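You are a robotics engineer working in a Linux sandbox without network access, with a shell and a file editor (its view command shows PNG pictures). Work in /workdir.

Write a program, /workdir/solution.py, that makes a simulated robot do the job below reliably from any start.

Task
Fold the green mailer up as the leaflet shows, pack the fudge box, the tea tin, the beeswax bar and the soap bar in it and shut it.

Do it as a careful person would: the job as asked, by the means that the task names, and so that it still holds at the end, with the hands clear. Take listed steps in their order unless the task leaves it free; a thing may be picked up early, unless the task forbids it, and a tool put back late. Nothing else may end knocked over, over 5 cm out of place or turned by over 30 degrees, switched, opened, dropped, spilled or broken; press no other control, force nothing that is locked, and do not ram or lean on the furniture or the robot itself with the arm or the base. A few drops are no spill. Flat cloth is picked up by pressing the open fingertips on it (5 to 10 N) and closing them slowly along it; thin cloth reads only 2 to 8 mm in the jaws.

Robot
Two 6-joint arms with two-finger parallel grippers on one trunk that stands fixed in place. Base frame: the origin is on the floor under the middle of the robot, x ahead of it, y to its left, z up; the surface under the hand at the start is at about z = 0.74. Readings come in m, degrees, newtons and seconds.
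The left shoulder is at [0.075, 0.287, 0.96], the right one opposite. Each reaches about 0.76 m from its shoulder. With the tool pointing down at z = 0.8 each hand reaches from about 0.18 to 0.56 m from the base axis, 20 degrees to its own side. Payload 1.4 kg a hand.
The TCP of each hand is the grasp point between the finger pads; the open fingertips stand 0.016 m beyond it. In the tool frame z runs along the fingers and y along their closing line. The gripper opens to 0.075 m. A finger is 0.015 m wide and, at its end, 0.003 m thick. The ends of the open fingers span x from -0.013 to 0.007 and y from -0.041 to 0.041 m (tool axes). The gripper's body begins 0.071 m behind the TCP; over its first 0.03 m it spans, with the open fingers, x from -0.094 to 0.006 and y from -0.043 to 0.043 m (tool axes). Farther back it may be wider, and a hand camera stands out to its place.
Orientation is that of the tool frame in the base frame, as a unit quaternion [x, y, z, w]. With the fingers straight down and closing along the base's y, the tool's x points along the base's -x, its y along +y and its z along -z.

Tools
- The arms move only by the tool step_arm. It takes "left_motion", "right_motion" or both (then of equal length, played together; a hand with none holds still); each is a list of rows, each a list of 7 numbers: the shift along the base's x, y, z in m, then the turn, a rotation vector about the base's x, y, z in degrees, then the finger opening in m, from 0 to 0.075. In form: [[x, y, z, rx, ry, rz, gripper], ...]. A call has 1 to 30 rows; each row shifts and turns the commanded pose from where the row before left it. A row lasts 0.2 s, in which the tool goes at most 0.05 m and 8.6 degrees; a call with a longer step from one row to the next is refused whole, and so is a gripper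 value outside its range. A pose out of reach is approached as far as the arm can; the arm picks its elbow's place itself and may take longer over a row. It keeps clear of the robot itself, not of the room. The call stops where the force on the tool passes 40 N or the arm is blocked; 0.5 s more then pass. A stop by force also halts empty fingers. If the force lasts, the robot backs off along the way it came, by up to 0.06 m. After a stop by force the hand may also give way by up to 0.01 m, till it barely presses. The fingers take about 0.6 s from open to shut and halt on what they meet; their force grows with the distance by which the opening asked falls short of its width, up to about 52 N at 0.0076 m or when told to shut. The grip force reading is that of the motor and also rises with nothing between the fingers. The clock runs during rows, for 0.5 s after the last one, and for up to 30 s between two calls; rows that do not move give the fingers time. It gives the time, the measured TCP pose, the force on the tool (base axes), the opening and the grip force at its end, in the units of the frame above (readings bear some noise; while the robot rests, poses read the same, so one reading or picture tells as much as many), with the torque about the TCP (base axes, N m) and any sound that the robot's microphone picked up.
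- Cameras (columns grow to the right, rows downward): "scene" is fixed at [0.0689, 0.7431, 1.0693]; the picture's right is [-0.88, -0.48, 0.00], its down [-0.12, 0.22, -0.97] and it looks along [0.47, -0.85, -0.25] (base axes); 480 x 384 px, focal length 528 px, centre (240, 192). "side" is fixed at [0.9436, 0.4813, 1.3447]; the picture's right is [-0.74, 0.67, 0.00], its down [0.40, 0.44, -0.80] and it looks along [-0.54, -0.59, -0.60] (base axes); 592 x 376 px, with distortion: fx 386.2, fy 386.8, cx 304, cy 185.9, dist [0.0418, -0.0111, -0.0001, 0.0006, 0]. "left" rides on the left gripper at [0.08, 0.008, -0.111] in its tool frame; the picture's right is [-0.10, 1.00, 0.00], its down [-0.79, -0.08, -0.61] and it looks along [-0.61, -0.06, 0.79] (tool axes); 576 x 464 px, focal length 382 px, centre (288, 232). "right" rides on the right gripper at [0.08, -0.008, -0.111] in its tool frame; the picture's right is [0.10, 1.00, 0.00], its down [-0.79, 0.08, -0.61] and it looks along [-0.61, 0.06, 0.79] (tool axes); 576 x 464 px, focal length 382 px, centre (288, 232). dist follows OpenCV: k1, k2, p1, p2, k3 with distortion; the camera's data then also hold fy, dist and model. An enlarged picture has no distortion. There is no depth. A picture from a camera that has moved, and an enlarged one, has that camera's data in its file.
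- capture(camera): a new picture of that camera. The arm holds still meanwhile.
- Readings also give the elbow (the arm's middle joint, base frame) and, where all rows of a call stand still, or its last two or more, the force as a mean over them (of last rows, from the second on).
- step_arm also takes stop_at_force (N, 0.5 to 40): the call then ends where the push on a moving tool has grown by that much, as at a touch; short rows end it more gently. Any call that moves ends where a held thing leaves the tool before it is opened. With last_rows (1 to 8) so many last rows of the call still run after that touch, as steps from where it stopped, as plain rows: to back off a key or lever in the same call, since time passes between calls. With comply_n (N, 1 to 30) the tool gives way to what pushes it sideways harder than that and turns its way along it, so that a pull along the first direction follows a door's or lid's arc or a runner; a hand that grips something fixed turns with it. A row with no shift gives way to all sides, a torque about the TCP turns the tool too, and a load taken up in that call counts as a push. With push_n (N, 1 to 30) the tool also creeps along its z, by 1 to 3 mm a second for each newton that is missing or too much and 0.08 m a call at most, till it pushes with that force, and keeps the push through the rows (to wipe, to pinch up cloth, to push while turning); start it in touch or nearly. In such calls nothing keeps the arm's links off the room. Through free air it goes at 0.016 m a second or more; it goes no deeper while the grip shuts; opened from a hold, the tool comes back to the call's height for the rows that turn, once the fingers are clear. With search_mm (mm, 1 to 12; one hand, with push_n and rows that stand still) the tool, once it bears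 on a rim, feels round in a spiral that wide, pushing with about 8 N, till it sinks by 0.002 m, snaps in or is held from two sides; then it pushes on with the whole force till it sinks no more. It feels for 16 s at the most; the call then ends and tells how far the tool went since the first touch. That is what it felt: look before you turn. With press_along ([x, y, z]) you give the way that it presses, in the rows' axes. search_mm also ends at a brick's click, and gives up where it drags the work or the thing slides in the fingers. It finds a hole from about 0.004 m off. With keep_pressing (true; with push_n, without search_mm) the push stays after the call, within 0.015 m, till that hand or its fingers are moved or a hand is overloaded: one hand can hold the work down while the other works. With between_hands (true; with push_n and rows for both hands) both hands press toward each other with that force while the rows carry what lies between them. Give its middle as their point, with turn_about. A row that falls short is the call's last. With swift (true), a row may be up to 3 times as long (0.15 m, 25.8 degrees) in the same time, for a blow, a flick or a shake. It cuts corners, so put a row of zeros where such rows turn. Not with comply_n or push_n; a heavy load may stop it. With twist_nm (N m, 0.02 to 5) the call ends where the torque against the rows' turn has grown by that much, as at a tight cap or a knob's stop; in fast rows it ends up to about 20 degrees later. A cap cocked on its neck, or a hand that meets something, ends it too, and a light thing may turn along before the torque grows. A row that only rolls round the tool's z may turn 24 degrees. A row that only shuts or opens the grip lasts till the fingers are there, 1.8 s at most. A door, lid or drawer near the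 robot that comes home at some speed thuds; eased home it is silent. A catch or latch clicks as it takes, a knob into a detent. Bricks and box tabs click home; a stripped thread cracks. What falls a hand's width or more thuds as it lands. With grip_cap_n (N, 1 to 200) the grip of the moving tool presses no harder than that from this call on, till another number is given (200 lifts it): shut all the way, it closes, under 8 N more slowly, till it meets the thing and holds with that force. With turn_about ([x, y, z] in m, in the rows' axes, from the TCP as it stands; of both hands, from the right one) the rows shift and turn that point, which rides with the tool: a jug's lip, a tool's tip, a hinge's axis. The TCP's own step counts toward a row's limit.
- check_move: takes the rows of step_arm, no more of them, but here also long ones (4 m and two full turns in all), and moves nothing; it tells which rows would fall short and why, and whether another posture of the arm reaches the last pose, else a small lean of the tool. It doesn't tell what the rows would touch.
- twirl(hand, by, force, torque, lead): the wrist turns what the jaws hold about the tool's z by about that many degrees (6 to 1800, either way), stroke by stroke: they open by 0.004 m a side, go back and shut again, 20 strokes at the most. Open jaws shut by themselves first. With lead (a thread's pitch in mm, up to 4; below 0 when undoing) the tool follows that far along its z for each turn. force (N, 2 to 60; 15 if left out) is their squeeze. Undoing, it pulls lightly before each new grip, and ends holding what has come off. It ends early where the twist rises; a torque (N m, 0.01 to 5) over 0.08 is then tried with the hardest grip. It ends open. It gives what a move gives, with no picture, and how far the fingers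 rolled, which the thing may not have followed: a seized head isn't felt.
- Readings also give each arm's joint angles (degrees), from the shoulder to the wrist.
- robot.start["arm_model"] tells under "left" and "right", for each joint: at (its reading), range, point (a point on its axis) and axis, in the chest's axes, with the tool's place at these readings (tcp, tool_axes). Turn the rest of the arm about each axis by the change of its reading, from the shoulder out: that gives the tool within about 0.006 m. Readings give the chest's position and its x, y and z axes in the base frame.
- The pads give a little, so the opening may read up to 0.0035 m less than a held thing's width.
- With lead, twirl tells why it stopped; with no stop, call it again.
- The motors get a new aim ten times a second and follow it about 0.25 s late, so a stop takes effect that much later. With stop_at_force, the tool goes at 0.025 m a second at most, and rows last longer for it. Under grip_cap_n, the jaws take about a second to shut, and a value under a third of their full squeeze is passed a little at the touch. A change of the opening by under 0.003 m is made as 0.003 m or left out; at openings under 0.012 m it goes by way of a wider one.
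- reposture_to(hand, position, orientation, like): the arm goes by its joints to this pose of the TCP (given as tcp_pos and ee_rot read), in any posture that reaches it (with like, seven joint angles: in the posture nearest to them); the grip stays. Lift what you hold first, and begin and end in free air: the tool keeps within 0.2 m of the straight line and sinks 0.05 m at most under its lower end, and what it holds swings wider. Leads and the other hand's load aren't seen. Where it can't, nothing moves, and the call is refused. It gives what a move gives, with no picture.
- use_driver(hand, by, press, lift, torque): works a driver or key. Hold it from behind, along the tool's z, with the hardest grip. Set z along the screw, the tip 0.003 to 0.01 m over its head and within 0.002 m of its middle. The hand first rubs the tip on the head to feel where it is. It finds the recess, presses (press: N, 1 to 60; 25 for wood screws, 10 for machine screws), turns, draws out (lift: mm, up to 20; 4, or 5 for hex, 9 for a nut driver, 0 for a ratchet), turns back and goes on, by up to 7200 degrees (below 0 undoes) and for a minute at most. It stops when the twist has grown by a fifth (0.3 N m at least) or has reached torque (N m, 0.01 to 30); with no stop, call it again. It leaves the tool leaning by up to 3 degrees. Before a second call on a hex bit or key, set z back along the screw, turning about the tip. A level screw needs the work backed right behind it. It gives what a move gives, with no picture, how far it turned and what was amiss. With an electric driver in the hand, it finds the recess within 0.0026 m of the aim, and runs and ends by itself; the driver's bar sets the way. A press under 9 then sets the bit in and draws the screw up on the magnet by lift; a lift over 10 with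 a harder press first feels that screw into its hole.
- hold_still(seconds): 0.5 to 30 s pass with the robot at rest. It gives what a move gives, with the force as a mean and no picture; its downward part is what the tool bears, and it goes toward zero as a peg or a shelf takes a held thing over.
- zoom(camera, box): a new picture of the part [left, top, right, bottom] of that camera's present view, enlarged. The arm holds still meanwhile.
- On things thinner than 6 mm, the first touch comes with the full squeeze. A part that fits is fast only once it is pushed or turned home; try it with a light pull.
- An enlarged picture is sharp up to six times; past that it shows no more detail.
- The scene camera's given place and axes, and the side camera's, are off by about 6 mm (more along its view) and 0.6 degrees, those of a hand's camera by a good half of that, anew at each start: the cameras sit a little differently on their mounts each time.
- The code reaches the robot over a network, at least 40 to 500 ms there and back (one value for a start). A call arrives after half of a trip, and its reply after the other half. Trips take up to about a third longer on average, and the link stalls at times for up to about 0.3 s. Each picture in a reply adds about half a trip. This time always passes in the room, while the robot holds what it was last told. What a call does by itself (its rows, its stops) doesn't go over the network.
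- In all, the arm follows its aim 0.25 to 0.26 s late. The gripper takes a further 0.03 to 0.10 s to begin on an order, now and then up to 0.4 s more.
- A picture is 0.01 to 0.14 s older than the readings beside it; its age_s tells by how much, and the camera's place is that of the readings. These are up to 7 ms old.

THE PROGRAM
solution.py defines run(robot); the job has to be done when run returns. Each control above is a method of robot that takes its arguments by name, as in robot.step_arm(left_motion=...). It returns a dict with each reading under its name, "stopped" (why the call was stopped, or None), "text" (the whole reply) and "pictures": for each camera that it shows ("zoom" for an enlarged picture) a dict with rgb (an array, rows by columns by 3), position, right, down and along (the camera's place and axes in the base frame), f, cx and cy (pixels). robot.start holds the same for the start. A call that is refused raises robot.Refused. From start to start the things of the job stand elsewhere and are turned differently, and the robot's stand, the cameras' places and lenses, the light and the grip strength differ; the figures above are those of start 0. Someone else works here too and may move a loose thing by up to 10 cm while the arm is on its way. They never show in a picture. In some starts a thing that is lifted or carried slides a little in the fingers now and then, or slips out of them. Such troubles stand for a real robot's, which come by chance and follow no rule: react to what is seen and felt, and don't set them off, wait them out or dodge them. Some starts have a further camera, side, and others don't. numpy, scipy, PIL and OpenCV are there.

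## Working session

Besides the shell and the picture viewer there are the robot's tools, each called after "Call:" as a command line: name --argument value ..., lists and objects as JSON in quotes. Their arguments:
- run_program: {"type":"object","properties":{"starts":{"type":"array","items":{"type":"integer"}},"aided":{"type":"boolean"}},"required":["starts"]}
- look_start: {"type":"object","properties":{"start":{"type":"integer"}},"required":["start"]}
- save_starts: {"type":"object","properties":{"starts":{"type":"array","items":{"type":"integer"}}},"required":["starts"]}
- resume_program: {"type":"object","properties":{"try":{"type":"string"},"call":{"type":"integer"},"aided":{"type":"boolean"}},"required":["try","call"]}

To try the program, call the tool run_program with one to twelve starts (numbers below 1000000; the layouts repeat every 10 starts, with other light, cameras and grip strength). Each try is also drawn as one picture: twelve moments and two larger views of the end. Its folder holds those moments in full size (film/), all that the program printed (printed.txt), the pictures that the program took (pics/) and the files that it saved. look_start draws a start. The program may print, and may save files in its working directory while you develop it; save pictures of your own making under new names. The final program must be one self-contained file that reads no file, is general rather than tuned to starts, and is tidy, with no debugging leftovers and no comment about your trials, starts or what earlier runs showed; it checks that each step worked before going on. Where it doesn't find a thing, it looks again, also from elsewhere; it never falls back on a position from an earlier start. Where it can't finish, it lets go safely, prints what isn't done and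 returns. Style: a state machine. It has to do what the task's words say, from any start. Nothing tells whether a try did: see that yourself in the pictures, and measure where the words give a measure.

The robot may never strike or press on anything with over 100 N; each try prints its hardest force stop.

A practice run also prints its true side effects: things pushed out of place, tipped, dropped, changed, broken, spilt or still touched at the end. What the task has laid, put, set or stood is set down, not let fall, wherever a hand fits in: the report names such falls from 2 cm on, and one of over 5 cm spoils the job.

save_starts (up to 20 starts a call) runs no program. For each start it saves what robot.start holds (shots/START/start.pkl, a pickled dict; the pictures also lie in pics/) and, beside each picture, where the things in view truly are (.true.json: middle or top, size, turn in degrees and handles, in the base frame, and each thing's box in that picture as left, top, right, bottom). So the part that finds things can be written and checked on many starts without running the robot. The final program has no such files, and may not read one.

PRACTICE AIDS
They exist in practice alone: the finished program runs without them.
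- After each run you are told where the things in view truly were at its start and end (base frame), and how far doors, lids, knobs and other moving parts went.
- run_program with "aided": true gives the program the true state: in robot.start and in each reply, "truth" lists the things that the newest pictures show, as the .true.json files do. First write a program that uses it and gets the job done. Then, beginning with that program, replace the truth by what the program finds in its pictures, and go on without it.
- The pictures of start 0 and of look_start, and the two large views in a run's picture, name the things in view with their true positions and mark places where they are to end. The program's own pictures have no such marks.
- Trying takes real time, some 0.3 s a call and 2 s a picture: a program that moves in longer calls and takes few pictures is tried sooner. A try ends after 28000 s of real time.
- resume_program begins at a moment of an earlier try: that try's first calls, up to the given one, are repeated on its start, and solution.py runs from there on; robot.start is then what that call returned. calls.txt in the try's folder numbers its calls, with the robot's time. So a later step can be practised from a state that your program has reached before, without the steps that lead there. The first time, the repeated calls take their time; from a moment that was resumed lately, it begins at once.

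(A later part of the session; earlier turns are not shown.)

```bash
cd /workdir/dev; cat d_vision.py f_calib.py g_place.py
```

```text
# ---------------------------------------------------------------- seeing

def camera_frame(picture):
    return Frame(picture["position"], orthonormal(np.c_[picture["right"], picture["down"], picture["along"]]))


class View:
    """A picture, the camera's place, and how well that place is known (m, radians)."""

    def __init__(self, picture, frame, spread):
        self.rgb, self.f, self.centre = picture["rgb"], picture["f"], vec(picture["cx"], picture["cy"])
        self.frame, self.spread = frame, np.repeat(spread, 3)
        self.hidden = np.zeros(self.rgb.shape[:2], np.uint8)
        colours = self.rgb.astype(np.float32)
        self.green = cv2.GaussianBlur(colours[..., 1] - np.maximum(colours[..., 0], colours[..., 2]), (0, 0), 0.7)

    def project(self, points):
        local = self.frame.inverse() @ points
        return local[..., :2] / np.maximum(local[..., 2:], 0.005) * self.f + self.centre

    def on_plane(self, pixels, height):
        rays = np.c_[(np.atleast_2d(pixels) - self.centre) / self.f, np.ones(len(np.atleast_2d(pixels)))] @ self.frame.axes.T
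        return self.frame.origin + rays * (height - self.frame.origin[2]) / np.minimum(rays[:, 2:], -1e-3)

    def sample(self, image, points):
        """The image's values at a grid of points in the room, and where they are in sight."""
        x, y = np.float32(np.moveaxis(self.project(points) - 0.5, -1, 0))
        seen = cv2.remap(1 - self.hidden, x, y, cv2.INTER_NEAREST) > 0
        return cv2.remap(image, x, y, cv2.INTER_LINEAR), seen

    def hide(self, hulls, margin):
        mask = np.zeros_like(self.hidden)
        for hull in hulls:
            if ((self.frame.inverse() @ hull)[:, 2] > 0.005).any():
                cv2.fillConvexPoly(mask, cv2.convexHull(np.int32(np.clip(self.project(hull), -9999, 9999))), 1)
        self.hidden |= cv2.dilate(mask, cv2.getStructuringElement(cv2.MORPH_ELLIPSE, (2 * margin + 1,) * 2))

    @cached_property
    def green_edges(self):
        """Points where green ends, with the directions that lead out of it."""
        box = np.ones((7, 7), np.uint8)
        high, low = cv2.dilate(self.green, box), cv2.erode(self.green, box)
        excess = self.green - (high + np.minimum(low, 0)) / 2
        inside = np.uint8((excess > 0) & (high > 12) & (self.green > 3))
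        rim = inside > cv2.erode(inside, cv2.getStructuringElement(cv2.MORPH_CROSS, (3, 3)))
        rim &= (low < 0.3 * high) & (self.hidden == 0)
        y, x = np.nonzero(rim[3:-3, 3:-3])
        y, x = y + 3, x + 3
        slope = np.c_[cv2.Sobel(self.green, cv2.CV_32F, 1, 0)[y, x], cv2.Sobel(self.green, cv2.CV_32F, 0, 1)[y, x]] / 8
        steep = np.linalg.norm(slope, axis=1) + 1e-6
        out = -slope / steep[:, None]
        return np.c_[x, y] + 0.5 + out * np.clip(excess[y, x] / steep, -1, 1.2)[:, None], out


COARSE = (30, 20, 12, 8, 5, 3, 2, 1.5, 1, 1, 1)
FINE = COARSE[3:]


def edge_terms(view, mailer, scale):
    """Match a view's green edges with the mailer's: weights, misses and their slopes by each unknown."""
    pixels, normals = view.green_edges
    points, outward, tangent, owner = mailer.visible_edges(view.frame.origin)
    spots = view.project(points)
    along = view.project(points + 1e-4 * tangent) - spots
    length = np.linalg.norm(along, axis=1, keepdims=True) + 1e-12
    across = along[:, ::-1] * [-1, 1] / length
    across *= np.sign(((view.project(points + 1e-4 * outward) - spots) * across).sum(1))[:, None]
    stress = 2 * max(scale, 5)
    k = cKDTree(np.c_[spots, across * stress]).query(np.c_[pixels, normals * stress])[1]
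    points, across, offset = points[k], across[k], pixels - spots[k]
    miss = (offset * across).sum(1)
    aside = np.maximum(np.abs((offset * along[k] / length[k]).sum(1)) - length[k, 0] * PATTERN.SPACING / 2e-4, 0)
    weight = ((normals * across).sum(1) > 0.7) / (1 + (miss ** 2 + aside ** 2) / (1.5 * scale) ** 2) ** 2
    local = view.frame.inverse() @ points
    depth = np.maximum(local[:, 2:], 0.005)
    slope = np.c_[across / depth, -(across * local[:, :2]).sum(1, keepdims=True) / depth ** 2] @ view.frame.axes.T * view.f
    creases = [np.cross(f.axes @ axis, points - f @ crease)
               for f, axis, crease in zip(mailer.panels(), PATTERN.axis, PATTERN.crease)]
    by_angles = np.einsum("kni,ni->nk", np.array(creases), slope) * PATTERN.moves_with[owner[k]]
    by_mailer = np.c_[slope, np.cross(points - mailer.frame.origin, slope), by_angles]
    return weight, miss, by_mailer, -np.c_[slope, np.cross(points - view.frame.origin, slope)]


def fit(views, mailer, place=(1e-6,) * 6, creases=None, scales=FINE):
    """Adjust the mailer and the views' cameras, each within its spread, till the edges agree.

    Returns the mailer, the share of edges explained in each view, and the information matrix.
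    """
    first, frames, names = mailer, [v.frame for v in views], PATTERN.names
    own = 6 + len(names)
    spread = np.r_[place, np.radians([(creases or {}).get(n, 1e-4) for n in names]), *[v.spread for v in views]]
    for scale in scales:
        information, shares = np.zeros((len(spread),) * 2), []
        pull = -np.r_[mailer.frame.minus(first.frame), np.radians([mailer.angles[n] - first.angles[n] for n in names]),
                      *[v.frame.minus(f) for v, f in zip(views, frames)]] / spread ** 2
        for i, view in enumerate(views):
            weight, miss, by_mailer, by_camera = edge_terms(view, mailer, scale)
            shares.append(weight.sum() / max(len(weight), 100))
            columns = np.r_[:own, own + 6 * i:own + 6 * i + 6]
            slopes = np.c_[by_mailer, by_camera]
            weighted = slopes.T * weight / (8 * scale ** 2)
            information[np.ix_(columns, columns)] += weighted @ slopes
            pull[columns] += weighted @ miss
        step = spread * np.linalg.solve(information * spread * spread[:, None] + np.eye(len(spread)), pull * spread)
        mailer = Mailer(mailer.frame.nudged(step[:6]),
                        {n: mailer.angles[n] + d for n, d in zip(names, np.degrees(step[6:own]))})
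        for view, nudge in zip(views, step[own:].reshape(-1, 6)):
            view.frame = view.frame.nudged(nudge)
    return mailer, shares, information


def refit(views, mailer, doubts=(), rocking=False):
    """Fit the mailer anew, trying several angles for the creases in doubt; also the share of edges explained."""
    frames = [view.frame for view in views]
    place = (0.015, 0.015, 0.01, 0.1, 0.02, 0.1) if rocking else (0.015, 0.015, 0.0005, 0.003, 0.003, 0.1)
    creases = {name: 15 if name in doubts else 4 for name in PATTERN.names[1:]}

    def attempt(guess):
        for view, frame in zip(views, frames):
            view.frame = frame
        found, shares, _ = fit(views, guess, place, creases, COARSE)
        return found, np.mean(shares)

    guesses = [mailer.rocked(0), mailer.rocked(mailer.angles["back"])] if rocking else [mailer]
    best = max(map(attempt, guesses), key=lambda result: result[1])
    for name in doubts:
        others = [attempt(best[0].bent({name: mailer.angles[name] + step})) for step in (-50, -25, 25)]
        best = max(best, *others, key=lambda result: result[1])
    return attempt(best[0])


def table_grid(cell):
    """Points of the table's plane in front of the robot; rows run along y."""
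    x, y = np.meshgrid(np.arange(-0.1, 1.0, cell), np.arange(-0.75, 0.75, cell))
    return np.stack([x, y, np.full_like(x, TABLE + CARD)], -1)


def search_blank(views):
    """The flat blank's rough place, and the share of it that the views bear out."""
    cell = 0.005
    grid = table_grid(cell)
    votes, counts = np.zeros(grid.shape[:2], np.float32), 1e-6
    for view in views:
        colours = view.rgb.astype(np.float32)
        wood = colours[..., 0] - colours[..., 2] > 0.15 * colours[..., 0] + 8
        vote, seen = view.sample(np.where(view.green > 10, 1, np.where(wood, -1, 0)).astype(np.float32), grid)
        votes, counts = votes + vote * seen, counts + np.abs(vote) * seen
    votes = np.float32(votes / np.maximum(counts, 1))
    offsets = np.stack(np.meshgrid(*[np.arange(-70, 71) * cell] * 2), -1)
    best = (-np.inf, None)
    for yaw in range(-180, 180, 3):
        shape = np.float32(PATTERN.panel_at(offsets @ turn(Z, yaw)[:2, :2]) >= 0)
        _, score, _, (column, row) = cv2.minMaxLoc(cv2.filter2D(votes, -1, shape / shape.sum(), borderType=cv2.BORDER_CONSTANT))
        if score > best[0]:
            best = (score, Frame((*grid[row, column, :2], TABLE), turn(Z, yaw)))
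    return Mailer(best[1]), best[0]


def fingertip_marks(gap):
    return np.array([(0.0055, side * (gap / 2 + 0.0012), 0) for side in (1, -1)])


def find_fingertips(view, expected):
    """The pixels of the two fingertips' ends, or None where they do not stand out."""
    light, found = view.rgb.max(2).astype(np.float32), []
    for x, y in np.int32(expected):
        patch = cv2.resize(light[y - 32:y + 40, x - 32:x + 32], None, fx=4, fy=4, interpolation=cv2.INTER_LINEAR)
        dark, bright = np.percentile(patch, 4), np.percentile(patch, 55)
        solid = cv2.morphologyEx(np.uint8(patch < (dark + bright) / 2), cv2.MORPH_OPEN, np.ones((9, 9), np.uint8))
        _, labels, stats, _ = cv2.connectedComponentsWithStats(solid)
        if bright < dark + 50 or len(stats) < 2:
            return None
        rows, columns = np.nonzero(labels == 1 + np.argmax(stats[1:, cv2.CC_STAT_AREA]))
        end = columns[rows < rows.min() + 12]
        if rows.min() < 4 or np.ptp(end) > 56:
            return None
        found.append((x - 32 + (end.mean() + 0.5) / 4, y - 32 + rows.min() / 4))
    return np.array(found)


# ---------------------------------------------------------------- learning the arms' errors

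class Survey:
    """Views of the flat blank, from which the errors of the arms and the fixed cameras are found."""
    SCATTER = np.r_[[0.0004] * 3, [0.0015] * 3]
    FIXED_SPREAD = np.r_[[0.007] * 3, np.radians([0.6] * 3)]

    def __init__(self, rig):
        self.rig, self.places, self.sights = rig, [], []
        self.tips = {name: [] for name in SIDE}

    def begin(self, mailer):
        """The blank lies in a new place from here on."""
        self.places.append(mailer.frame)

    def add(self, name, view, scales=COARSE):
        """Find a view's camera from the blank in it; tells whether that worked."""
        if name in SIDE:
            arm = self.rig.arms[name]
            tips = find_fingertips(view, view.project(arm.tip @ fingertip_marks(view.gap)))
            if tips is not None:
                self.tips[name].append((view.gap, (tips - view.centre) / view.f))
        view.spread = np.repeat([0.02, 0.06], 3)
        _, (share,), information = fit([view], Mailer(self.places[-1]), scales=scales)
        if share < (0.5 if name in SIDE else 0.25):
            return False
        covariance = np.linalg.inv(information[-6:, -6:] + np.eye(6)) + np.diag(self.SCATTER ** 2)
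        root = np.linalg.cholesky(np.linalg.inv(covariance)).T
        posture = (view.q, view.lag, self.rig.arms[name].gravity(view.q)) if name in SIDE else None
        self.sights.append((name, len(self.places) - 1, self.places[-1].inverse() @ view.frame, root, posture))
        return True

    def count(self, name):
        return sum(sight[0] == name for sight in self.sights)

    def misses(self, name, error, places):
        """How far one camera's sights are from what the error terms predict, in spreads."""
        arm, rows = self.rig.arms.get(name), []
        if arm:
            mount = arm.true_mount(error)
            rows.append(error / ERROR_SPREAD)
            if self.tips[name]:
                gap, seen = (np.median(values, 0) for values in zip(*self.tips[name]))
                local = mount.inverse() @ fingertip_marks(gap)
                rows.append((local[:, :2] / local[:, 2:] - seen).ravel() / 0.0015)
        else:
            frame = camera_frame(self.rig.fixed[name]).nudged(error)
            rows.append(error / self.FIXED_SPREAD)
        for camera, place, relative, root, posture in self.sights:
            if camera == name:
                if arm:
                    frame = arm.true_tip(posture[0], posture[1], error, posture[2]) @ mount
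                miss = root @ frame.minus(places[place] @ relative)
                rows.append(miss / (1 + miss @ miss / 40) ** 0.25)
        return np.concatenate(rows)

    def solve(self):
        """Find all errors and the blank's places together; returns the blank's last place."""
        rig = self.rig
        for _ in range(4):
            errors = {name: arm.error for name, arm in rig.arms.items()} | rig.corrections
            shared = 3 * len(self.places)
            size = shared + sum(map(len, errors.values()))
            normal, pull, at = np.diag([1 / 0.1 ** 2] * shared + [0.0] * (size - shared)), np.zeros(size), shared
            spans = {}
            for name, error in errors.items():
                def misses(step, name=name, error=error):
                    return self.misses(name, error + step[shared:], self.moved(step[:shared]))
                now = misses(np.zeros(shared + len(error)))
                slopes = np.array([misses(step) - now for step in np.eye(shared + len(error)) * 1e-6]) / 1e-6
                spans[name] = np.r_[at:at + len(error)]
                columns, at = np.r_[:shared, spans[name]], at + len(error)
                normal[np.ix_(columns, columns)] += slopes @ slopes.T
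                pull[columns] -= slopes @ now
            step = np.linalg.solve(normal, pull)
            self.places = self.moved(step[:shared])
            for name, error in errors.items():
                error += step[spans[name]]
            if np.abs(step).max() < 3e-4:
                break
        return Mailer(self.places[-1])

    def moved(self, steps):
        return [place.nudged(vec(x, y, 0, 0, 0, a)) for place, (x, y, a) in zip(self.places, steps.reshape(-1, 3))]


# ---------------------------------------------------------------- shoving the blank into place
# Points of the table's plane are complex numbers here, and so are turns.

CENTROID, GYRATION = 0.0666j, 0.18
# Places on the blank's right half where a finger can push (mm), and the way each edge faces (degrees).
PUSH_SPOTS = [(35, -129.5, -90), (85, -129.5, -90), (135, -125, -87), (166.5, -98, 0), (210, -62.5, -87), (238.5, 0, 0),
              (210, 62.5, 87), (166.5, 98, 0), (143, 174, -29), (150.3, 210, 0), (130, 241.2, 70.5), (92, 283, 0),
              (15, 315.8, 90), (55, 315.8, 90)]


def flat(point):
    return point[..., 0] + 1j * point[..., 1]


def upright(point, height):
    return vec(point.real, point.imag, height)


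class Shover:
    """Plans pushes on the flat blank's edges. Each push turns the blank about a fixed centre."""

    def __init__(self, rig):
        self.rig = rig
        rows = []
        for x, y, facing in PUSH_SPOTS + [(-x, y, 180 - facing) for x, y, facing in PUSH_SPOTS]:
            spot, inward = (x + 1j * y) * MM, -np.exp(1j * np.radians(facing))
            for slant in (-12, 0, 12):
                force = inward * np.exp(1j * np.radians(slant))
                rate = ((spot - CENTROID).conjugate() * force).imag / GYRATION ** 2 + 1e-6
                pivot = CENTROID + 1j * force / rate
                for length in (0.014, 0.02, 0.03, 0.045, 0.07, 0.1, 0.14):
                    rows.append((spot, inward, pivot, np.sign(rate) * length / abs(spot - pivot)))
        self.spot, self.inward, self.pivot, angle = np.array(rows).T
        self.angle = angle.real
        self.hull = flat(cv2.convexHull(np.float32(PATTERN.edge))[:, 0])

    def after(self, place, facing, share, pushes=slice(None)):
        """Where the blank lies, and how it is turned, after a share of the pushes."""
        spin = np.exp(1j * self.angle[pushes] * share)
        return place + facing * self.pivot[pushes] * (1 - spin), facing * spin

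    def plan(self, frame, target, obstacles):
        """The first of the few pushes that bring the blank nearest to the target."""
        place, facing = np.array([flat(frame.origin)]), np.array([flat(frame.axes[:, 0])])
        extent = (place + facing * self.hull).real
        near, far = min(extent.min() - 0.003, 0.16), max(extent.max() + 0.003, target.origin[0] + 0.335)
        shoulders = np.array([flat(arm.points[0]) for arm in self.rig.arms.values()])
        first, best = None, (np.inf, None)
        for depth in range(5):
            allowed = np.abs(self.angle) < 0.7
            for share in (0, 0.5, 1):
                places, facings = self.after(place[:, None], facing[:, None], share)
                finger = places + facings * self.spot
                reach = np.abs(finger[..., None] - shoulders).min(-1)
                extent = (places[..., None] + facings[..., None] * self.hull).real
                allowed = allowed & (finger.real > target.origin[0] - 0.04) & (reach < 0.53) & (extent.min(-1) > near)
                allowed &= (extent.max(-1) < far) & (places.real > min(target.origin[0] - 0.02, frame.origin[0] - 0.003))
            cost = (np.abs(places - flat(target.origin)) + 0.25 * np.abs(np.angle(facings / flat(target.axes[:, 0]))))
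            for obstacle in obstacles:
                local = (obstacle - places) / facings
                cost += 0.1 * np.clip(1 - PATTERN.distance(np.stack([local.real, local.imag], -1)) / 0.06, 0, 1)
            cost = np.where(allowed, cost, np.inf).ravel()
            order = np.argsort(cost)[:min(3000, allowed.sum())]
            cells = np.c_[places.real.ravel()[order] / 0.012, places.imag.ravel()[order] / 0.012, np.angle(facings.ravel()[order]) / 0.08]
            order = order[np.sort(np.unique(cells.round(), axis=0, return_index=True)[1])[:60]]
            if not len(order):
                break
            first = order if first is None else first[order // len(self.angle)]
            place, facing = places.ravel()[order], facings.ravel()[order]
            best = min(best, (cost[order[0]] + 0.008 * depth, first[0]))
        if best[1] is None:
            raise Trouble("no edge of the blank can be reached")
        return best[1]

    def shove(self, frame, push):
        """Carry out a push; returns the arm and where the blank should now lie."""
        rig, poses = self.rig, [self.after(flat(frame.origin), flat(frame.axes[:, 0]), share, push) for share in np.linspace(0, 1, 5)]
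        place, facing = poses[2]
        middle = upright(place + facing * self.spot[push], TABLE)
        arm = min(rig.arms.values(), key=lambda arm: np.linalg.norm(arm.points[0] - middle))
        along = 1j * self.inward[push]
        along *= np.sign((facing * along / flat(middle - arm.points[0])).real)

        def finger(pose, back, height):
            point = upright(pose[0] + pose[1] * (self.spot[push] - back * self.inward[push]), TABLE + height)
            return arm.outreach(Frame(point, aim(np.angle(pose[1] * along, deg=True))))

        rig.move({arm: [Stop(finger(poses[0], 0.014, 0.08), SHUT), Stop(finger(poses[0], 0.014, 0.012))]}, 0.2)
        rig.settle(arm, within=0.002)
        rig.move({arm: [Stop(finger(poses[0], 0.014, 0), force=-2 * Z)]
                  + [Stop(finger(pose, -0.001, 0), force=-2 * Z) for pose in poses]
                  + [Stop(finger(poses[-1], -0.001, 0), force=-2 * Z), Stop(finger(poses[-1], 0.012, 0.01))]}, 0.06, rest=0)
        rig.move({arm: Stop(finger(poses[-1], 0.012, 0.08))}, 0.2, rest=0)
        return arm, Frame(upright(poses[-1][0], TABLE), turn(Z, np.angle(poses[-1][1], deg=True)))
```

```bash
cd /workdir/dev; cat x_tmp.py z_dev.py zzz_wrap.py e4.py zz_dry.py build.sh; cat ../log ../dry; cat zz_check.py
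```

```text
class Job: pass
def park(arm): return Stop(Frame((0.3,arm.side*0.36,0.975),aim(0,5)),OPEN)
def snap(rig,M,name,cams=('scene','side'),pts=None):
    pts=np.array([(x,y,z) for x in (-.2,.2) for y in (-.13,.15) for z in (0,.13)]) if pts is None else np.array(pts)
    for n in cams:
        v=rig.look(rig.arms[n]) if n in SIDE else rig.watch(n,M@pts)
        cv2.imwrite(f's_{name}_{n}.png',v.rgb[...,::-1])
def at(M,x,y,z,hd,lean=0,bank=0,grip=None,f=(0,0,0)):
    return Stop(M@Frame((x*MM,y*MM,z*MM),aim(90+hd,lean,bank)),grip,M.axes@vec(*f))
def one(stop,side,gap):
    """Use the finger on tool-y side `side` as the reference point."""
    return Stop(stop.frame@Frame((0,-side*gap/2,0)),gap,stop.load[:3])
def fin(arm,M,side,gap): return ((M.inverse()@arm.tip)@vec(0,side*gap/2,0))*1000
def truthM(spy,off=(-0.0047,0.0034,-0.2)):
    m,A=true_mailer(spy); return Frame((m['centre'][0]+off[0],m['centre'][1]+off[1],TABLE),turn(Z,m['yaw']+off[2]))
def survey_frames(arm,mailer):
    s=arm.side; out=[]
    for hd,lean,bank,h,dx,dy in [(-45,-10,0,.18,0,0),(-90,0,15,.12,-.04,.08),(-125,10,-15,.08,0,-.04),(-70,25,-10,.1,.05,0),(-10,15,20,.08,-.04,-.06),(30,0,-15,.1,.02,.08),(0,-15,0,.07,-.05,.1),(-60,0,-25,.07,.06,.1)]:
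        A=aim(s*hd,lean,s*bank); d=A@vec(-0.36,0,0.93); c=vec(*(mailer.frame.origin[:2]+[dx,s*dy]),TABLE)
        off=A@arm.mount.origin; eye=c+d*(h+off[2])/d[2]; f=Frame(eye-off,A)
        for k in range(12):
            if arm.slack(f)>3 and f.origin[0]<0.56: out.append(f); break
            f=f.shifted(0.015*unit((vec(0.3,s*0.15,0)-f.origin)*[1,1,0]))
    return out
def tm(spy,job,old=None):
    """Mailer from truth, in the robot's own frame."""
    m,A=true_mailer(spy); o=job.off
    job.angles=getattr(job,'angles',{})|A
    return Mailer(Frame((m['centre'][0]+o[0],m['centre'][1]+o[1],TABLE),turn(Z,m['yaw']+o[2])),job.angles)
def resume(path,robot):
    job,spy=load(path,robot)
    if not hasattr(job,'off'):
        m,A=true_mailer(spy); f=job.mailer.frame; job.off=(f.origin[0]-m['centre'][0],f.origin[1]-m['centre'][1],f.yaw-m['yaw'])
    rig=job.rig
    for a in rig.arms.values():
        if not hasattr(a,'load'): a.load=np.zeros(6)
    def go(ways,v=0.06,tag='',**k):
        rig.move(ways,v,**k); m=tm(spy,job)
        T(spy,str(tag)+' '+' ; '.join(state(a,m.frame)+f" F {-m.frame.axes.T@spy.last[a.name+'_ft_force']} P {m.frame.axes.T@a.push}" for a in ways)); return m
    return job,spy,rig,rig.left,rig.right,go
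def lifter(m,name,s,r,th,b,hd,lean,gap,back=0,up=0,f=(0,0),down=0,off=0):
    base,F=m.flap(name,0),m.flap(name,th); A=base.axes@turn(X,-b); p=F@vec(s*MM,(r+back)*MM,-CARD/2)+up*MM*Z
    T_=A@aim(hd,lean); corner=T_[:,0]*0.006*np.sign(lean)
    return Stop(Frame(p-A[:,1]*gap/2-corner+off,T_),gap,F.axes@vec(0,-f[0],f[1])-down*Z)
def pinch(m,name,s,r,th,hd,lean,grip=None,f=(0,0,0)):
    return Stop(m.flap(name,th)@Frame((s*MM,r*MM,0),turn(X,-90)@aim(hd,lean)),grip,f)
def probe(spy,arm,frames):
    rows=[]; last=arm.sent
    for f in frames:
        st=(f@TIP.inverse()).minus(last@TIP.inverse()); last=f; rows.append([*map(float,st[:3]),*map(float,np.degrees(st[3:])),arm.grip])
    return spy.robot.check_move(**{arm.name+'_motion':rows})
def hand(m,name,s,r,th,b,hd,lean,gap,side=1,up=0,f=(0,0),down=0,off=0):
    """side=1: outer finger's inner tip edge on the flap's outer face; 0: centred."""
    base,F=m.flap(name,0),m.flap(name,th); A=base.axes@turn(X,-b); T_=A@aim(hd,lean)
    p=F@vec(s*MM,r*MM,-side*CARD/2)+up*MM*Z
    return Stop(Frame(p-side*A[:,1]*gap/2-abs(side)*T_[:,0]*0.006*np.sign(lean)+off,T_),gap,F.axes@vec(0,-f[0],f[1])-down*Z)
def holder(arm,M,u,v,z,hd,lean,bank,push=0):
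    A=aim(90+hd,lean,bank)
    return Stop(M@Frame(vec(u,v,z)*MM-A[:,0]*0.006*np.sign(lean),A),0,-push*Z)
def hold(rig,arm,M,u,v,hd,lean,bank,push=22,via=70):
    h=lambda z,p=0:holder(arm,M,u,v,z,hd,lean,bank,p)
    rig.move({arm:[h(via),h(12)]},0.2); rig.settle(arm,within=.003)
    rig.move({arm:[h(3,3),h(3,push)]},0.06)
def unhold(rig,arm,up=0.05):
    g=arm.goal; rig.move({arm:[Stop(g),Stop(g.shifted(.01*Z))]},0.08,rest=0); rig.move({arm:Stop(g.shifted(up*Z))},0.2,rest=0)
def fr_lift(rig,go,arm,m,name,s,r,hd,lean,Fr,angles,Ft,b=20,gap=.05,via=70,v=.06):
    off=np.zeros(3); m=m.bent({name:0})
    lf=lambda th,dr=0,**k:hand(m,name,s,r+dr,th,b,hd,lean,gap,off=off,**k)
    rig.move({arm:[lf(0,7,up=via),lf(0,7,up=20),lf(0,7,up=8)]},0.15); rig.settle(arm,within=.002)
    rig.move({arm:[lf(0,7,down=2)]},0.03); off=(arm.tip.origin-arm.goal.origin)*Z
    rig.move({arm:[lf(0,-4,down=2),lf(0,-4,f=(3,0),down=3)]},0.04); off=off+arm.tip.origin-lf(0).frame.origin; P('off',off*1000)
    go({arm:[lf(0,f=(Fr,0),down=4)]},0.04)
    for part in angles: mm=go({arm:[lf(a,f=(Fr,Ft*min(1,a/12))) for a in part]},v)
    a=part[-1]
    return go({arm:[lf(a,f=(0,0)),lf(a,10)]},v)
def tipzoom(rig,arm,name,w=40):
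    c=arm.true_mount(arm.error).inverse()@np.array([(0,s*arm.gap/2,0) for s in (1,-1)])
    low=np.argmin((arm.tip@np.array([(0,s*arm.gap/2,0) for s in (1,-1)]))[:,2])
    x,y=c[low,:2]/c[low,2]*382+[288,232]
    r=rig.robot.zoom(camera=arm.name,box=[int(x-w),int(y-w*.8),int(x+w),int(y+w*.8)])['pictures']['zoom']
    cv2.imwrite(f'z_{name}.png',r['rgb'][...,::-1])
def tilted(m,a,front=0):
    """The floor raised about the back crease, with the back wall flat."""
    return Mailer(m.frame@swing(vec(0,BACK_Y,CARD/2),X,-a),m.angles|{'back':a,'front':front})
def vlift(m,a,u,lean,b,yaw,gap,dr=0,up=0,f=(0,0),down=0,off=0):
    mm=tilted(m,a,min(a,15)*0.4); F=mm.flap('front'); p=F@vec(-u*MM,(63+dr)*MM,-CARD/2)+up*MM*Z
    rad=unit(p-m.frame@vec(u*MM,BACK_Y,0)); tan=np.cross(F.axes[:,0],rad)
    A=m.flap('front',0).axes@turn(Z,yaw)@turn(X,-b); T_=A@aim(0,lean)
    return Stop(Frame(p-A[:,1]*gap/2-T_[:,0]*0.006*np.sign(lean)+off,T_),gap,-f[0]*rad+f[1]*tan-down*Z)

def lookout(arm): return Stop(Frame((0.33,arm.side*0.27,0.975),aim(-arm.side*70,14)),OPEN)
def see(job,spy,m,creases,cams=('left','right'),rock=False,name=None,place=(.01,.1)):
    rig=job.rig; vs=[rig.look(rig.arms[n]) if n in SIDE else rig.watch(n,m.corners()) for n in cams]; t0=time.process_time()
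    cr={n:3 for n in PATTERN.names}|creases
    m,sh,inf=fit(vs,m,(place[0],place[0],.01 if rock else .0005,.1 if rock else .003,.1 if rock else .003,place[1]),cr,scales=COARSE)
    A=true_mailer(spy)[1]; job.mailer=m
    P('see',m.frame.origin*1000,f'{m.frame.yaw:.1f} tilt {np.degrees(np.arccos(m.frame.axes[2,2])):.1f}',np.round(sh,2).tolist(),' '.join(f"{k.replace('right ','R').replace('left ','L')}={v:.0f}"+(f"({A[k]:.0f})" if k in A else '') for k,v in m.angles.items() if abs(v)>2.5 or abs(A.get(k,0))>2.5),f'{time.process_time()-t0:.1f}s'); T(spy,'   true')
    if name:
        for v,n in zip(vs,cams): overlay(v,m,f'o_{name}_{n}')
    return m
def level(m):
    f=m.frame; c=f@vec(0,BACK_Y,0); A=turn(Z,f.yaw); return Mailer(Frame(vec(c[0],c[1],TABLE)-A@vec(0,BACK_Y,0),A),m.angles)
def bend(m,name,s,r,th,hd,lean,grip,moment=0,down=0,via=None):
    """Pinch pose on a flap at angle th, exerting a moment about its crease and a push at the crease."""
    F=m.flap(name,th); G=F if via is None else m.bent({name:th}).flap(via)
    f=G@Frame((s*MM,r*MM,0),turn(X,-90)@aim(hd,lean)); ax=F.axes[:,0]; d=F.origin-f.origin; d=d-ax*(d@ax)
    return Stop(f,grip,-down*Z,moment*ax+np.cross(d,-down*Z))


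# ---------------------------------------------------------------- development aids
import pickle, os, time, traceback
np.set_printoptions(precision=1, suppress=True, linewidth=200)
LOG = open('log.txt', 'w')
def P(*a): print(*[np.round(x, 2) if isinstance(x, float) else x for x in a], file=LOG, flush=True)
class Spy:
    def __init__(s, robot, n=0): s.robot, s.n, s.start, s.Refused, s.truth, s.last = robot, n, robot.start, robot.Refused, robot.start.get('truth'), robot.start
    def __getattr__(s, name):
        def call(**k):
            r = getattr(s.robot, name)(**k); s.n += 1; s.last = r
            if 'truth' in r: s.truth = r['truth']
            extra = [l for l in r['text'].split('\n') if not l.startswith(('left_', 'right_', 'time_s', 'chest', 'truth')) and 'joints allow' not in l]
            if extra and name not in ('zoom', 'capture'): P('   [%d]' % s.n, ' | '.join(extra)[:400])
            return r
        return call
def true_mailer(spy):
    T = {t['name']: t for t in spy.truth}; m = T['green mailer']
    A = {}
    for n, t in T.items():
        if 'now' in t: A[n[13:].replace('lid wing', 'wing').replace('wall top', 'top').replace(' wall', '').replace(' flap', '')] = t['now']
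    return m, A
def T(spy, tag=''):
    if spy.truth:
        m, A = true_mailer(spy); P('[%d]' % spy.n, tag, [round(c*1000) for c in m['centre']], m['yaw'], m['tilt'] or '', ' '.join(f"{k.replace('right ','R').replace('left ','L')}={v:.0f}" for k, v in A.items() if abs(v) > 1.5))
def overlay(view, mailer, name):
    im = view.rgb.copy(); im[view.hidden > 0] = im[view.hidden > 0] * 0.8 + 30
    for x, y in view.project(mailer.visible_edges(view.frame.origin)[0]):
        if abs(x) < 2000 and abs(y) < 2000: cv2.circle(im, (int(x), int(y)), 0, (255, 0, 255), -1)
    cv2.imwrite(name + '.png', im[..., ::-1])
def dump(job, spy, name):
    r = job.rig.robot; job.rig.robot = None
    pickle.dump((spy.n, flatten(job)), open(name + '.pkl', 'wb')); job.rig.robot = r
    P('checkpoint', name, 'call', spy.n)
import io
class _Pk(pickle.Pickler):
    def persistent_id(s, o):
        if isinstance(o, type) and globals().get(o.__name__) is o and o.__module__ == Frame.__module__: return o.__name__
    def reducer_override(s, o):
        if type(o).__module__ == Frame.__module__ and globals().get(type(o).__name__) is type(o): return object.__new__, (type(o),), o.__dict__
        return NotImplemented
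class _Un(pickle.Unpickler):
    def persistent_load(s, n): return globals()[n]
def flatten(o): b = io.BytesIO(); _Pk(b).dump(o); return b.getvalue()
def load(path, robot=None):
    import glob
    n, b = pickle.load(open(glob.glob('/workdir/runs/' + path + '.pkl')[0], 'rb')); job = _Un(io.BytesIO(b)).load()
    if robot is None: return job
    spy = job.rig.robot = Spy(robot, n); return job, spy
def state(arm, M=None):
    t, g = arm.tip, arm.goal
    if M is not None: t, g = M.inverse() @ t, M.inverse() @ g
    return f'{arm.name[0]} at {t.origin * 1000} miss {t.minus(g)[:3] * 1000} r{np.degrees(np.linalg.norm(t.minus(g)[3:])):.0f} g{arm.gap * 1000:.1f}'
VERB=[True]
_move=Rig.move
def _logged(rig, ways, *a, **k):
    _move(rig, ways, *a, **k); spy=rig.robot
    if VERB[0] and getattr(spy,'folder',None):
        M=spy.folder.mailer.rocked(0).frame
        T(spy,' ; '.join(state(a,M)+(f" P {M.axes.T@a.push}" if a.load.any() else '') for a in ways))
Rig.move=_logged
_travel=Rig.travel
def _ltravel(rig,ways,*a,**k):
    _travel(rig,ways,*a,**k); spy=rig.robot
    if VERB[0] and getattr(spy,'folder',None): T(spy,'travel '+''.join(a.name[0] for a in ways))
Rig.travel=_ltravel
_refit=refit
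def refit(views,mailer,*a,**k):
    t0=time.process_time(); m,sh=_refit(views,mailer,*a,**k); spy=SPY[0]
    A=true_mailer(spy)[1] if spy.truth else {}
    P('see',m.frame.origin*1000,f'{m.frame.yaw:.1f} tilt {np.degrees(np.arccos(m.frame.axes[2,2])):.1f} sh {sh:.2f}',' '.join(f"{k.replace('right ','R').replace('left ','L')}={v:.0f}"+(f"({A[k]:.0f})" if k in A else '') for k,v in m.angles.items() if abs(v)>2.5 or abs(A.get(k,0))>2.5),f'{time.process_time()-t0:.1f}s')
    for i,v in enumerate(views): overlay(v,m,f'o_{spy.n}_{i}')
    return m,sh
SPY=[None]
def begin(path,robot):
    job,spy,rig,L,R,go=resume(path,robot); SPY[0]=spy
    if not hasattr(job,'folder'): job.folder=Folder(rig,job.mailer)
    spy.folder=job.folder
    return job,spy,rig,L,R,job.folder
_run=run
def run(robot):
    try: _run(robot)
    except Exception: P(" < ".join(l.strip()[19:] for l in traceback.format_exc().split("\n") if l.strip().startswith("File"))[-300:]); P(traceback.format_exc().split("\n")[-2][:200])
def run(robot):
    spy=Spy(robot); job=Job(); rig=job.rig=Rig(spy)
    rig.move({a:park(a) for a in rig.arms.values()},0.2)
    for a in rig.arms.values(): rig.resume(a)
    pts=lambda m:m.frame@np.c_[PATTERN.edge,0*PATTERN.owner]
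    def find():
        vs=[rig.watch('scene')]
        m,score=search_blank(vs); m,sh,_=fit(vs,m,(.02,.02,1e-6,1e-6,1e-6,.2),scales=COARSE); T(spy,f'seen {m.frame.origin*1000} {m.frame.yaw:.1f} {score:.2f} {sh[0]:.2f}'); return m
    sv=job.survey=Survey(rig)
    def survey(m,part):
        sv.begin(m)
        for n in rig.fixed: sv.add(n,rig.watch(n,pts(m)))
        m=sv.solve()
        for arm in rig.arms.values():
            for f in survey_frames(arm,m)[part]:
                rig.move({arm:Stop(f)},0.2,rest=2); rig.settle(arm,within=0.002)
                v=rig.look(arm); f0=v.frame; ok=sv.add(arm.name,v); e=(v.frame@arm.true_mount(arm.error).inverse()).minus(f0@arm.true_mount(arm.error).inverse())
                P('    ',ok,'pred err',e[:3]*1000,np.degrees(e[3:])); m=sv.solve()
            rig.move({arm:park(arm)},0.2)
        P(m.frame.origin*1000,m.frame.yaw); T(spy); return m
    m=survey(find(),slice(0,4))
    sh=Shover(rig); tg=Frame((0.39,-0.0,TABLE),turn(Z,-90))
    for k in range(8):
        e=m.frame.minus(tg)
        if np.linalg.norm(e[:2])<0.015 and abs(e[5])<0.06: break
        p=sh.plan(m.frame,tg,[0.4+0.282j,0.587+0.245j,0.293-0.324j]); arm,f=sh.shove(m.frame,p); P('pred',sh.spot[p],f.origin*1000,f.yaw)
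        rig.move({arm:park(arm)},0.2); m=find()
    job.mailer=survey(m,slice(4,8))
    dump(job,spy,'cal')
exec(open('/workdir/dev/zz_check.py').read())
import sys
class Dry:
    """Offline stand-in for Rig: prints the margins of each move."""
    def __init__(s):
        s.arms={'left':L,'right':R}; s.left,s.right=L,R; s.at={a:Folder.lookout(None,a) for a in (L,R)}; s.sounds=[]; s.cards=True
        for a in (L,R): s.put(a,s.at[a])
    def other(s,a): return R if a is L else L
    def put(s,a,st):
        st=Stop(st.frame,a.grip if st.grip is None else st.grip,*st.load.reshape(2,3)); s.at[a]=st; q=joints(a,st); a.q=a.wanted=a.command=q; a.grip=a.gap=st.grip; return st
    def move(s,ways,speed=0,rest=0,depth=1,**k):
        ways={a:w if isinstance(w,list) else [w] for a,w in ways.items()}; fr=sys._getframe(depth)
        for a,w in ways.items():
            rows=[]
            for i,st in enumerate(w):
                last=s.at[a]; m=getattr(st,'mailer',None) or s.folder.mailer
                mid=Stop(last.frame.blend(st.frame,.5),last.grip if st.grip is None else st.grip,*((last.load+st.load)/2).reshape(2,3))
                r0=check(a,mid,m,s.at[s.other(a)],quiet=True,lim=0)
                r=check(a,s.put(a,st),m,s.at[s.other(a)],quiet=True,skip=.012,lim=10); rows.append((*np.minimum(r[:4],r0[:4]),r[4]))
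            print(f'{fr.f_code.co_name}:{fr.f_lineno} {a.name[0]}',*[f'{n} {min(r[j] for r in rows):.0f}@{np.argmin([r[j] for r in rows])}' for j,n in enumerate(('slack','body','table','other')) if min(r[j] for r in rows)<(15,25,20,40)[j]],
                  *([f'[{i}]'+','.join(f'{d}:{p}/{n}' for d,p,n in r[4][:3]) for i,r in enumerate(rows) if r[4]] if s.cards else []))
    def travel(s,stops,rest=0):
        for a,st in stops.items():
            g=a.grip if st.grip is None else st.grip; way=[]
            for q in np.linspace(a.wanted,joints(a,Stop(st.frame)),9)[1:]: way.append(Stop(a.chain(q)[0],g))
            s.move({a:way},depth=2)
    def settle(s,*a,**k): pass
    def grip(s,a,g,**k): a.grip=g
def dry(m):
    rig=Dry(); f=Folder(rig,m); rig.folder=f; f.observe=lambda *a,**k:1.0; return rig,f
cd /workdir/dev; cat [a-y]_*.py z_dev.py "$@" zzz_wrap.py > ../solution.py
#!/bin/sh
d=$(ls -d /workdir/runs/* | tail -1); echo $d; cat $d/log.txt
python3 /tmp/c2.py | sed 's/\[[0-9]*\]-1:\(left\|right\) \(front\|back\) ear\/finger//g' | awk 'NF>2' | cut -c1-260
exec(open('/workdir/dev/lib.py').read()); exec(open('/workdir/dev/x_tmp.py').read())
class Rb: pass
_r=Rb(); _r.start=pickle.load(open('/workdir/shots/0/start.pkl','rb')); rig=Rig(_r); L,R=rig.left,rig.right
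def _box(lo,hi,d=.006):
    g=np.stack(np.meshgrid(*[np.linspace(a,b,max(2,int((b-a)/d)+1)) for a,b in zip(lo,hi)]),-1).reshape(-1,3)
    return g[(np.isclose(g,lo)|np.isclose(g,hi)).any(1)]
def _cyl(x,r,z0,z1): return np.array([(x+r*np.cos(a),r*np.sin(a),z) for a in np.linspace(0,6.28,20) for z in np.arange(z0,z1,.008)])
_parts={'rail':_box((-.096,-.05,-.106),(.008,.05,-.074)),'motor':_cyl(-.044,.028,-.16,-.106),
 'stalk':_box((-.016,-.004,-.131),(.075,.004,-.123)),'cam':_box((.072,-.024,-.149),(.108,.024,-.113))}
_zs=np.r_[0:.02:.002,.02:.09:.005]
import functools
@functools.lru_cache(None)
def fing(gap):
    back=np.interp(_zs,[0,.018,.046,.066,.088],[-.006,-.022,-.05,-.094,-.094]); th=np.interp(_zs,[0,.018,.046,.066,.088],[.0025,.006,.012,.022,.022])
    return np.array([(x,s*(gap/2+y),-z) for z,b,t in zip(_zs,back,th) for x in np.linspace(b,.006,int((.006-b)/.005)+2) for y in (0,t) for s in (1,-1)])
_g=np.stack(np.meshgrid(np.arange(-.25,.25,.002),np.arange(-.14,.32,.002)),-1).reshape(-1,2); _o=PATTERN.panel_at(_g)
_trees=[cKDTree(np.c_[_g[_o==k],np.full((_o==k).sum(),CARD/2)]) for k in range(len(PATTERN.names))]
_caps=np.array([(-1,-3,-13,9,4,28,45),(23,3,73,42,-3,153,33),(-2,0,193,40,0,215,54),(74,-1,-6,57,-1,12,30),(-22,4,43,72,0,19,29),(3,1,-9,-5,4,15,33),(-82,-50,-85,-82,50,-85,17),(-12,-42,-85,-12,42,-85,19),(-48,0,-148,-48,0,-110,27),(85,0,-131,95,0,-131,22),(-45,10,-66,-2,2,-10,12),(-45,-10,-66,-2,-2,-10,12)])*MM
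_capn=['fore','fore2','fore3','j5','l4','wrist','railend','rail','motor','cam','fing','fing']; _link=[0,0,0,1,1,2,3,3,3,3,3,3]; NH=6
def joints(arm,stop):
    if not hasattr(stop,'q'):
        reach=stop.frame.origin-arm.points[0]
        stop.q,miss=arm.posture(stop.frame)
        stop.slack=-np.degrees(miss/.05) if miss>.0002 else np.degrees(min(np.abs(stop.q[:,None]-arm.range).min(),stop.q[2]-np.radians(50)))
    return stop.q
def caps(arm,q,gap=0):
    tip,pts,lines=arm.chain(q); wc=tip@vec(-.0439,0,-.1824)
    y=lines[3]; z=unit(pts[2]-pts[3]); z=unit(z-y*(z@y)); F=Frame(pts[3],np.c_[np.cross(y,z),y,z])
    z=unit(np.cross(lines[3],lines[4])); z*=np.sign(z@(pts[3]-wc)); W=Frame(wc,np.c_[np.cross(y,z),y,z])
    z=-tip.axes[:,2]; x=lines[4]; fr=[F,W,Frame(wc,np.c_[x,np.cross(z,x),z]),tip]
    out=np.array([fr[k]@c[:6].reshape(2,3) for k,c in zip(_link,_caps)]); out[-2]+=tip.axes[:,1]*gap/2; out[-1]-=tip.axes[:,1]*gap/2
    return out
def segdist(p1,q1,p2,q2):
    d1,d2,r=q1-p1,q2-p2,p1-p2; a=(d1*d1).sum(-1)+1e-12; e=(d2*d2).sum(-1)+1e-12; f=(d2*r).sum(-1); c=(d1*r).sum(-1); b=(d1*d2).sum(-1)
    s=np.clip((b*f-c*e)/(a*e-b*b+1e-15),0,1); t=np.clip((b*s+f)/e,0,1); s=np.clip((b*t-c)/a,0,1)
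    return np.linalg.norm(p1+d1*s[...,None]-p2-d2*t[...,None],axis=-1)
def cq(arm,stop):
    q=joints(arm,stop); return q+arm.jacobian(q)[1].T@stop.load/STIFFNESS
def apart(arm,stop,other):
    """(guard distance on commanded poses, true distance) in mm"""
    oa=L if arm is R else R; out=[]
    for f in (cq,joints):
        a,b=caps(arm,f(arm,stop),stop.grip or 0),caps(oa,f(oa,other),other.grip or 0); d=segdist(a[:,None,0],a[:,None,1],b[None,:,0],b[None,:,1])-_caps[:,6,None]-_caps[:,6]
        if f is cq: d[NH:,NH:]=9
        i,j=np.unravel_index(d.argmin(),d.shape); out.append((round(d.min()*1000),_capn[i]+'/'+_capn[j]))
    return min(out)
def cloud(stop,gap=None,skip=0.0):
    gap=stop.grip if stop.grip is not None else gap or 0; f=fing(round(gap,3)); f=f[f[:,2]<=-skip]
    return {k:stop.frame@v for k,v in ({'finger':f}|_parts).items()}
def check(arm,stop,m,other=None,skip=0.0,lim=15,tag='',quiet=False,ignore=()):
    c=cloud(stop,skip=skip); near=[]; cp=caps(arm,joints(arm,stop))[:NH]
    axis=np.concatenate([np.linspace(a,b,6) for a,b in cp])
    allp=np.vstack([*c.values(),axis]); names=np.r_[np.repeat(list(c),[len(v) for v in c.values()]),np.repeat(_capn[:NH],6)]; rad=np.r_[np.zeros(len(allp)-6*NH),np.repeat(_caps[:NH,6],6)]
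    for k,F in enumerate(m.panels()):
        if PATTERN.names[k] in ignore: continue
        loc=F.inverse()@allp; lo,hi=PATTERN.outlines[k].min(0),PATTERN.outlines[k].max(0)
        sel=np.nonzero((np.abs(loc[:,2])<rad+lim*MM+.003)&(loc[:,:2]>lo-lim*MM-rad[:,None]).all(1)&(loc[:,:2]<hi+lim*MM+rad[:,None]).all(1))[0]
        if len(sel):
            d=(_trees[k].query(loc[sel])[0]-rad[sel])*1000-1.5
            if d.min()<lim: near.append((round(d.min()),PATTERN.names[k],str(names[sel[d.argmin()]])))
    body=(np.hypot(np.maximum(allp[:,0]-.162,0),np.maximum(allp[:,2]-.85,0))-rad).min()*1000
    cc=caps(arm,cq(arm,stop),stop.grip or 0); ax=np.concatenate([np.linspace(a,b,6) for a,b in cc]); body=min(body,(np.hypot(np.maximum(ax[:,0]-.162,0),np.maximum(ax[:,2]-.85,0))-np.repeat(_caps[:,6],6)).min()*1000)
    table=(allp[:,2]-rad)[names!='finger'].min()*1000-740; sl=stop.slack
    q=cq(arm,stop); sl=min(sl,np.degrees(min((q-arm.range[:,0]).min(),(arm.range[:,1]-q).min())))
    od=apart(arm,stop,other) if other is not None else (99,'')
    if not quiet: print(f'{str(tag):10s} slack {sl:5.0f} body {body:4.0f} table {table:4.0f} other {od[0]:4.0f} {od[1]}',*[f'{d}:{p}/{n}' for d,p,n in sorted(near)])
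    return sl,body,table,od[0],sorted(near)
M0=Frame((.39,0,TABLE),turn(Z,-90))
def margin(arm,stop,m,other=None,skip=.02,ignore=(),slackw=1.5,otherm=15,lim=30):
    sl,body,table,od,near=check(arm,stop,m,other,skip=skip,lim=lim,quiet=True,ignore=ignore)
    return min([sl*slackw,body,table,od-otherm,lim]+[n[0] for n in near[:1]])
def opt(f,lo,hi,n=400,seed=0,x0=None):
    rng=np.random.default_rng(seed); lo,hi=np.array(lo,float),np.array(hi,float)
    pop=[(f(*x),tuple(x)) for x in list(rng.uniform(lo,hi,(n//3,len(lo))))+([np.array(x0,float)] if x0 is not None else [])]
    for k in range(n-n//3):
        pop.sort(reverse=True); x=np.clip(np.array(pop[int(rng.integers(4))][1])+rng.normal(0,1,len(lo))*(hi-lo)*.13*(1.15-k/(n-n//3)),lo,hi); pop.append((f(*x),tuple(x)))
    s,x=max(pop); return round(s,1),[int(round(v)) for v in x]
def anneal(f,x0,step,n=400,seed=0):
    rng=np.random.default_rng(seed); x=np.array(x0,float); s=f(x); step=np.array(step,float)
    for k in range(n):
        y=x+rng.normal(0,1,len(x))*step*(1.1-k/n)*(rng.random(len(x))<max(.35,1.5/len(x))); t=f(y)
        if t>s: x,s=y,t
    return round(s,1),[int(round(v)) for v in x]
def softmin(v,T=4): v=np.array(v,float); return v.min()-T*np.log(np.exp(-(v-v.min())/T).sum())
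```

```bash
cd /workdir; ls; ls runs | tail -15; ls runs/059*; ls runs/058*; grep -v "^   " runs/048*/log.txt | cut -c1-230 | head -40
```

```text
dev
dry
log
mont.py
pics
runs
shots
solution.py
start0
045_start0
046_start0
047_start0
048_start0
049_start0
050_start0
051_start0
052_start0
053_start0
054_start0
055_start0
056_start0
057_start0
058_start0
059_start0
calls.txt
film
film.png
l.pkl
log.txt
pics
printed.txt
s_a_right.png
s_a_side.png
solution.py
calls.txt
e.pkl
film
film.png
log.txt
o_210_0.png
o_210_1.png
o_236_0.png
o_236_1.png
pics
printed.txt
r.pkl
solution.py
[131] l at [-88.7  41.1  17.8] miss [-3.2  1.2  1. ] r0 g0.0 [385, -38, 752] -89.0 9 back=10 front=65
[134] l at [-87.3  42.3   9.2] miss [-1.8  2.7  2.5] r1 g0.0 P [  1.1  -0.2 -15.9] [383, -38, 741] -89.0  back=11 front=65
[136] r at [ 143.5 -104.7   78.1] miss [-1.8 -2.4 -0.4] r1 g39.9 [383, -38, 741] -89.0  back=11
[138] r at [144.8 -80.1  26.6] miss [-0.6 -1.8 -0.3] r0 g39.9 [383, -38, 741] -89.0  back=11
[139] r at [144.4 -78.7  27.5] miss [-1.  -0.4  0.7] r0 g2.1 [383, -38, 741] -89.0  back=11
[141] r at [109.2 -41.8  43.1] miss [ 0.9  0.4 -0.4] r1 g2.1 [384, -39, 742] -88.0  Rfront ear=86 back=11 front=65
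[142] r at [108.8 -41.4  45.2] miss [0.6 0.8 1.6] r1 g30.0 [384, -39, 741] -88.0  Rfront ear=81 back=11 front=65
[143] r at [112.8 -63.8 146.6] miss [4.5 2.4 1.3] r0 g30.0 [384, -39, 741] -88.0  back=11 Rfront ear=81 front=65
[144] r at [234.4 -60.  234.1] miss [-0.2  1.  -0.9] r0 g75.0 [384, -39, 741] -88.0  back=11 front=65 Rfront ear=81
[145] l at [-84.9  43.4  79. ] miss [0.7 3.8 2.3] r1 g0.0 [386, -39, 754] -88.0 10 back=11 front=65 Rfront ear=81
[146] l at [-41.1   9.7  16.1] miss [-0.6 -0.2 -0.7] r0 g0.0 [385, -39, 747] -88.0 5 back=10 front=65 Rfront ear=81
[147] l at [-42.6   8.6   8.3] miss [-2.  -0.8  1.6] r0 g0.0 P [  0.7  -0.  -19.9] [384, -39, 741] -88.0  back=10 front=65 Rfront ear=81
[148] r at [207.4   2.1  11.7] miss [-0.7  2.2  1.4] r1 g75.0 [384, -39, 741] -88.0  back=10 front=65 Rfront ear=81
[150] r at [207.9  -1.7   5.6] miss [ 0.8 -1.6  3.3] r0 g75.0 P [-0.2  0.3 -3.7] [384, -39, 741] -88.0  back=10 front=65 Rfront ear=81
[151] r at [202.6  -2.3   6.1] miss [ 1.6 -2.4  0.6] r1 g75.0 P [ -5.1   0.4 -15.1] [384, -39, 741] -88.0  back=10 front=65 Rfront ear=81
[152] r at [142.7  -1.6  91. ] miss [-10.3  -1.5   1. ] r3 g75.0 P [-2.   0.3 -1.3] [384, -39, 741] -88.0  Rinner=15 Rtop=48 Rfront ear=81 Router=20 back=10 front=65
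[153] r at [205.4  -1.   50.2] miss [-1.8 -0.9 -0.2] r0 g75.0 [384, -39, 741] -88.0  Rtop=22 Router=6 back=10 front=65 Rfront ear=81
[154] r at [252.3  -2.   29.8] miss [ 0.5 -1.9 -1.3] r1 g0.0 [384, -39, 741] -88.0  Rtop=19 back=10 front=65 Router=4 Rfront ear=81
[156] r at [226.3   0.7  23.6] miss [4.8 0.8 1.3] r1 g0.0 [384, -39, 741] -88.0  Rtop=21 Router=4 back=10 front=65 Rfront ear=81
[157] r at [195.9   0.3  71.3] miss [-0.6  0.5  3.9] r1 g12.0 P [-3.1  0.4 -0.6] [384, -39, 741] -88.0  Rinner=5 Rtop=34 Router=26 back=10 front=65 Rfront ear=81
[158] r at [177.9  -0.6  80.6] miss [-1.9 -0.5  4.9] r1 g21.8 P [-4.4  0.8 -1.4] [384, -39, 741] -88.0  Rinner=8 Rtop=43 Router=35 back=10 Rfront ear=81 front=65
[159] r at [160.   -2.4  84.8] miss [-4.6 -2.3  6.7] r1 g34.7 P [-4.4  0.8 -2.1] [384, -39, 741] -88.0  Rinner=9 Rtop=44 Router=48 Rfront ear=81 back=10 front=65
[160] r at [136.4  -3.2  86. ] miss [-4.3 -3.1  7.2] r2 g49.8 P [-5.2  1.5 -4. ] [384, -39, 741] -88.0  Rinner=9 Rtop=43 Router=64 Rfront ear=81 back=10 front=65
[161] r at [112.   -3.6  80.4] miss [-3.  -3.5  1.6] r1 g55.9 P [-2.1  0.5 -3. ] [384, -39, 741] -88.0  Rtop=45 Rinner=9 Router=79 Rfront ear=84 back=10 front=64
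[162] r at [88.  -4.3 72.4] miss [-4.3 -4.2  0.5] r1 g59.0 P [-2.  -0.1 -2.6] [384, -39, 741] -88.0  Rtop=41 Rinner=8 Router=97 Rfront ear=112 back=10 front=65
[163] r at [80.3 -4.8 65. ] miss [-4.6 -4.7  2. ] r2 g58.8 P [-2.9  0.6 -5.5] [384, -39, 741] -88.0  Rtop=51 Rinner=12 Router=104 Rfront ear=133 back=10 front=65
[164] r at [74.6 -4.1 54.7] miss [-9.7 -4.   1.3] r3 g54.0 P [-0.6  0.8 -5.2] [384, -39, 741] -88.0  Rtop=66 Rinner=11 Router=109 Rfront ear=151 back=10 front=63
[165] r at [72.2 -3.9 42.2] miss [-14.2  -3.9  -0.8] r3 g47.3 P [ 0.2  0.3 -3.5] [384, -39, 741] -88.0  Rtop=86 Router=116 Rinner=11 Rfront ear=158 back=10 front=54
[166] r at [74.1 -3.7 37.7] miss [-15.8  -3.7   3.2] r4 g38.6 P [-0.4  1.6 -6.7] [384, -39, 741] -88.0  Rtop=100 Router=120 Rinner=9 Rfront ear=167 back=10 front=48
 line 1319, in run <  line 1316, in run <  line 1313, in test <  line 1118, in roll_side <  line 1286, in _logged <  line 691, in move <  line 661, in send
<run_path>.Trouble: the arm stopped short: stopped in row 2 (right hand): the held thing left the tool; the commanded pose is now the measured one
```

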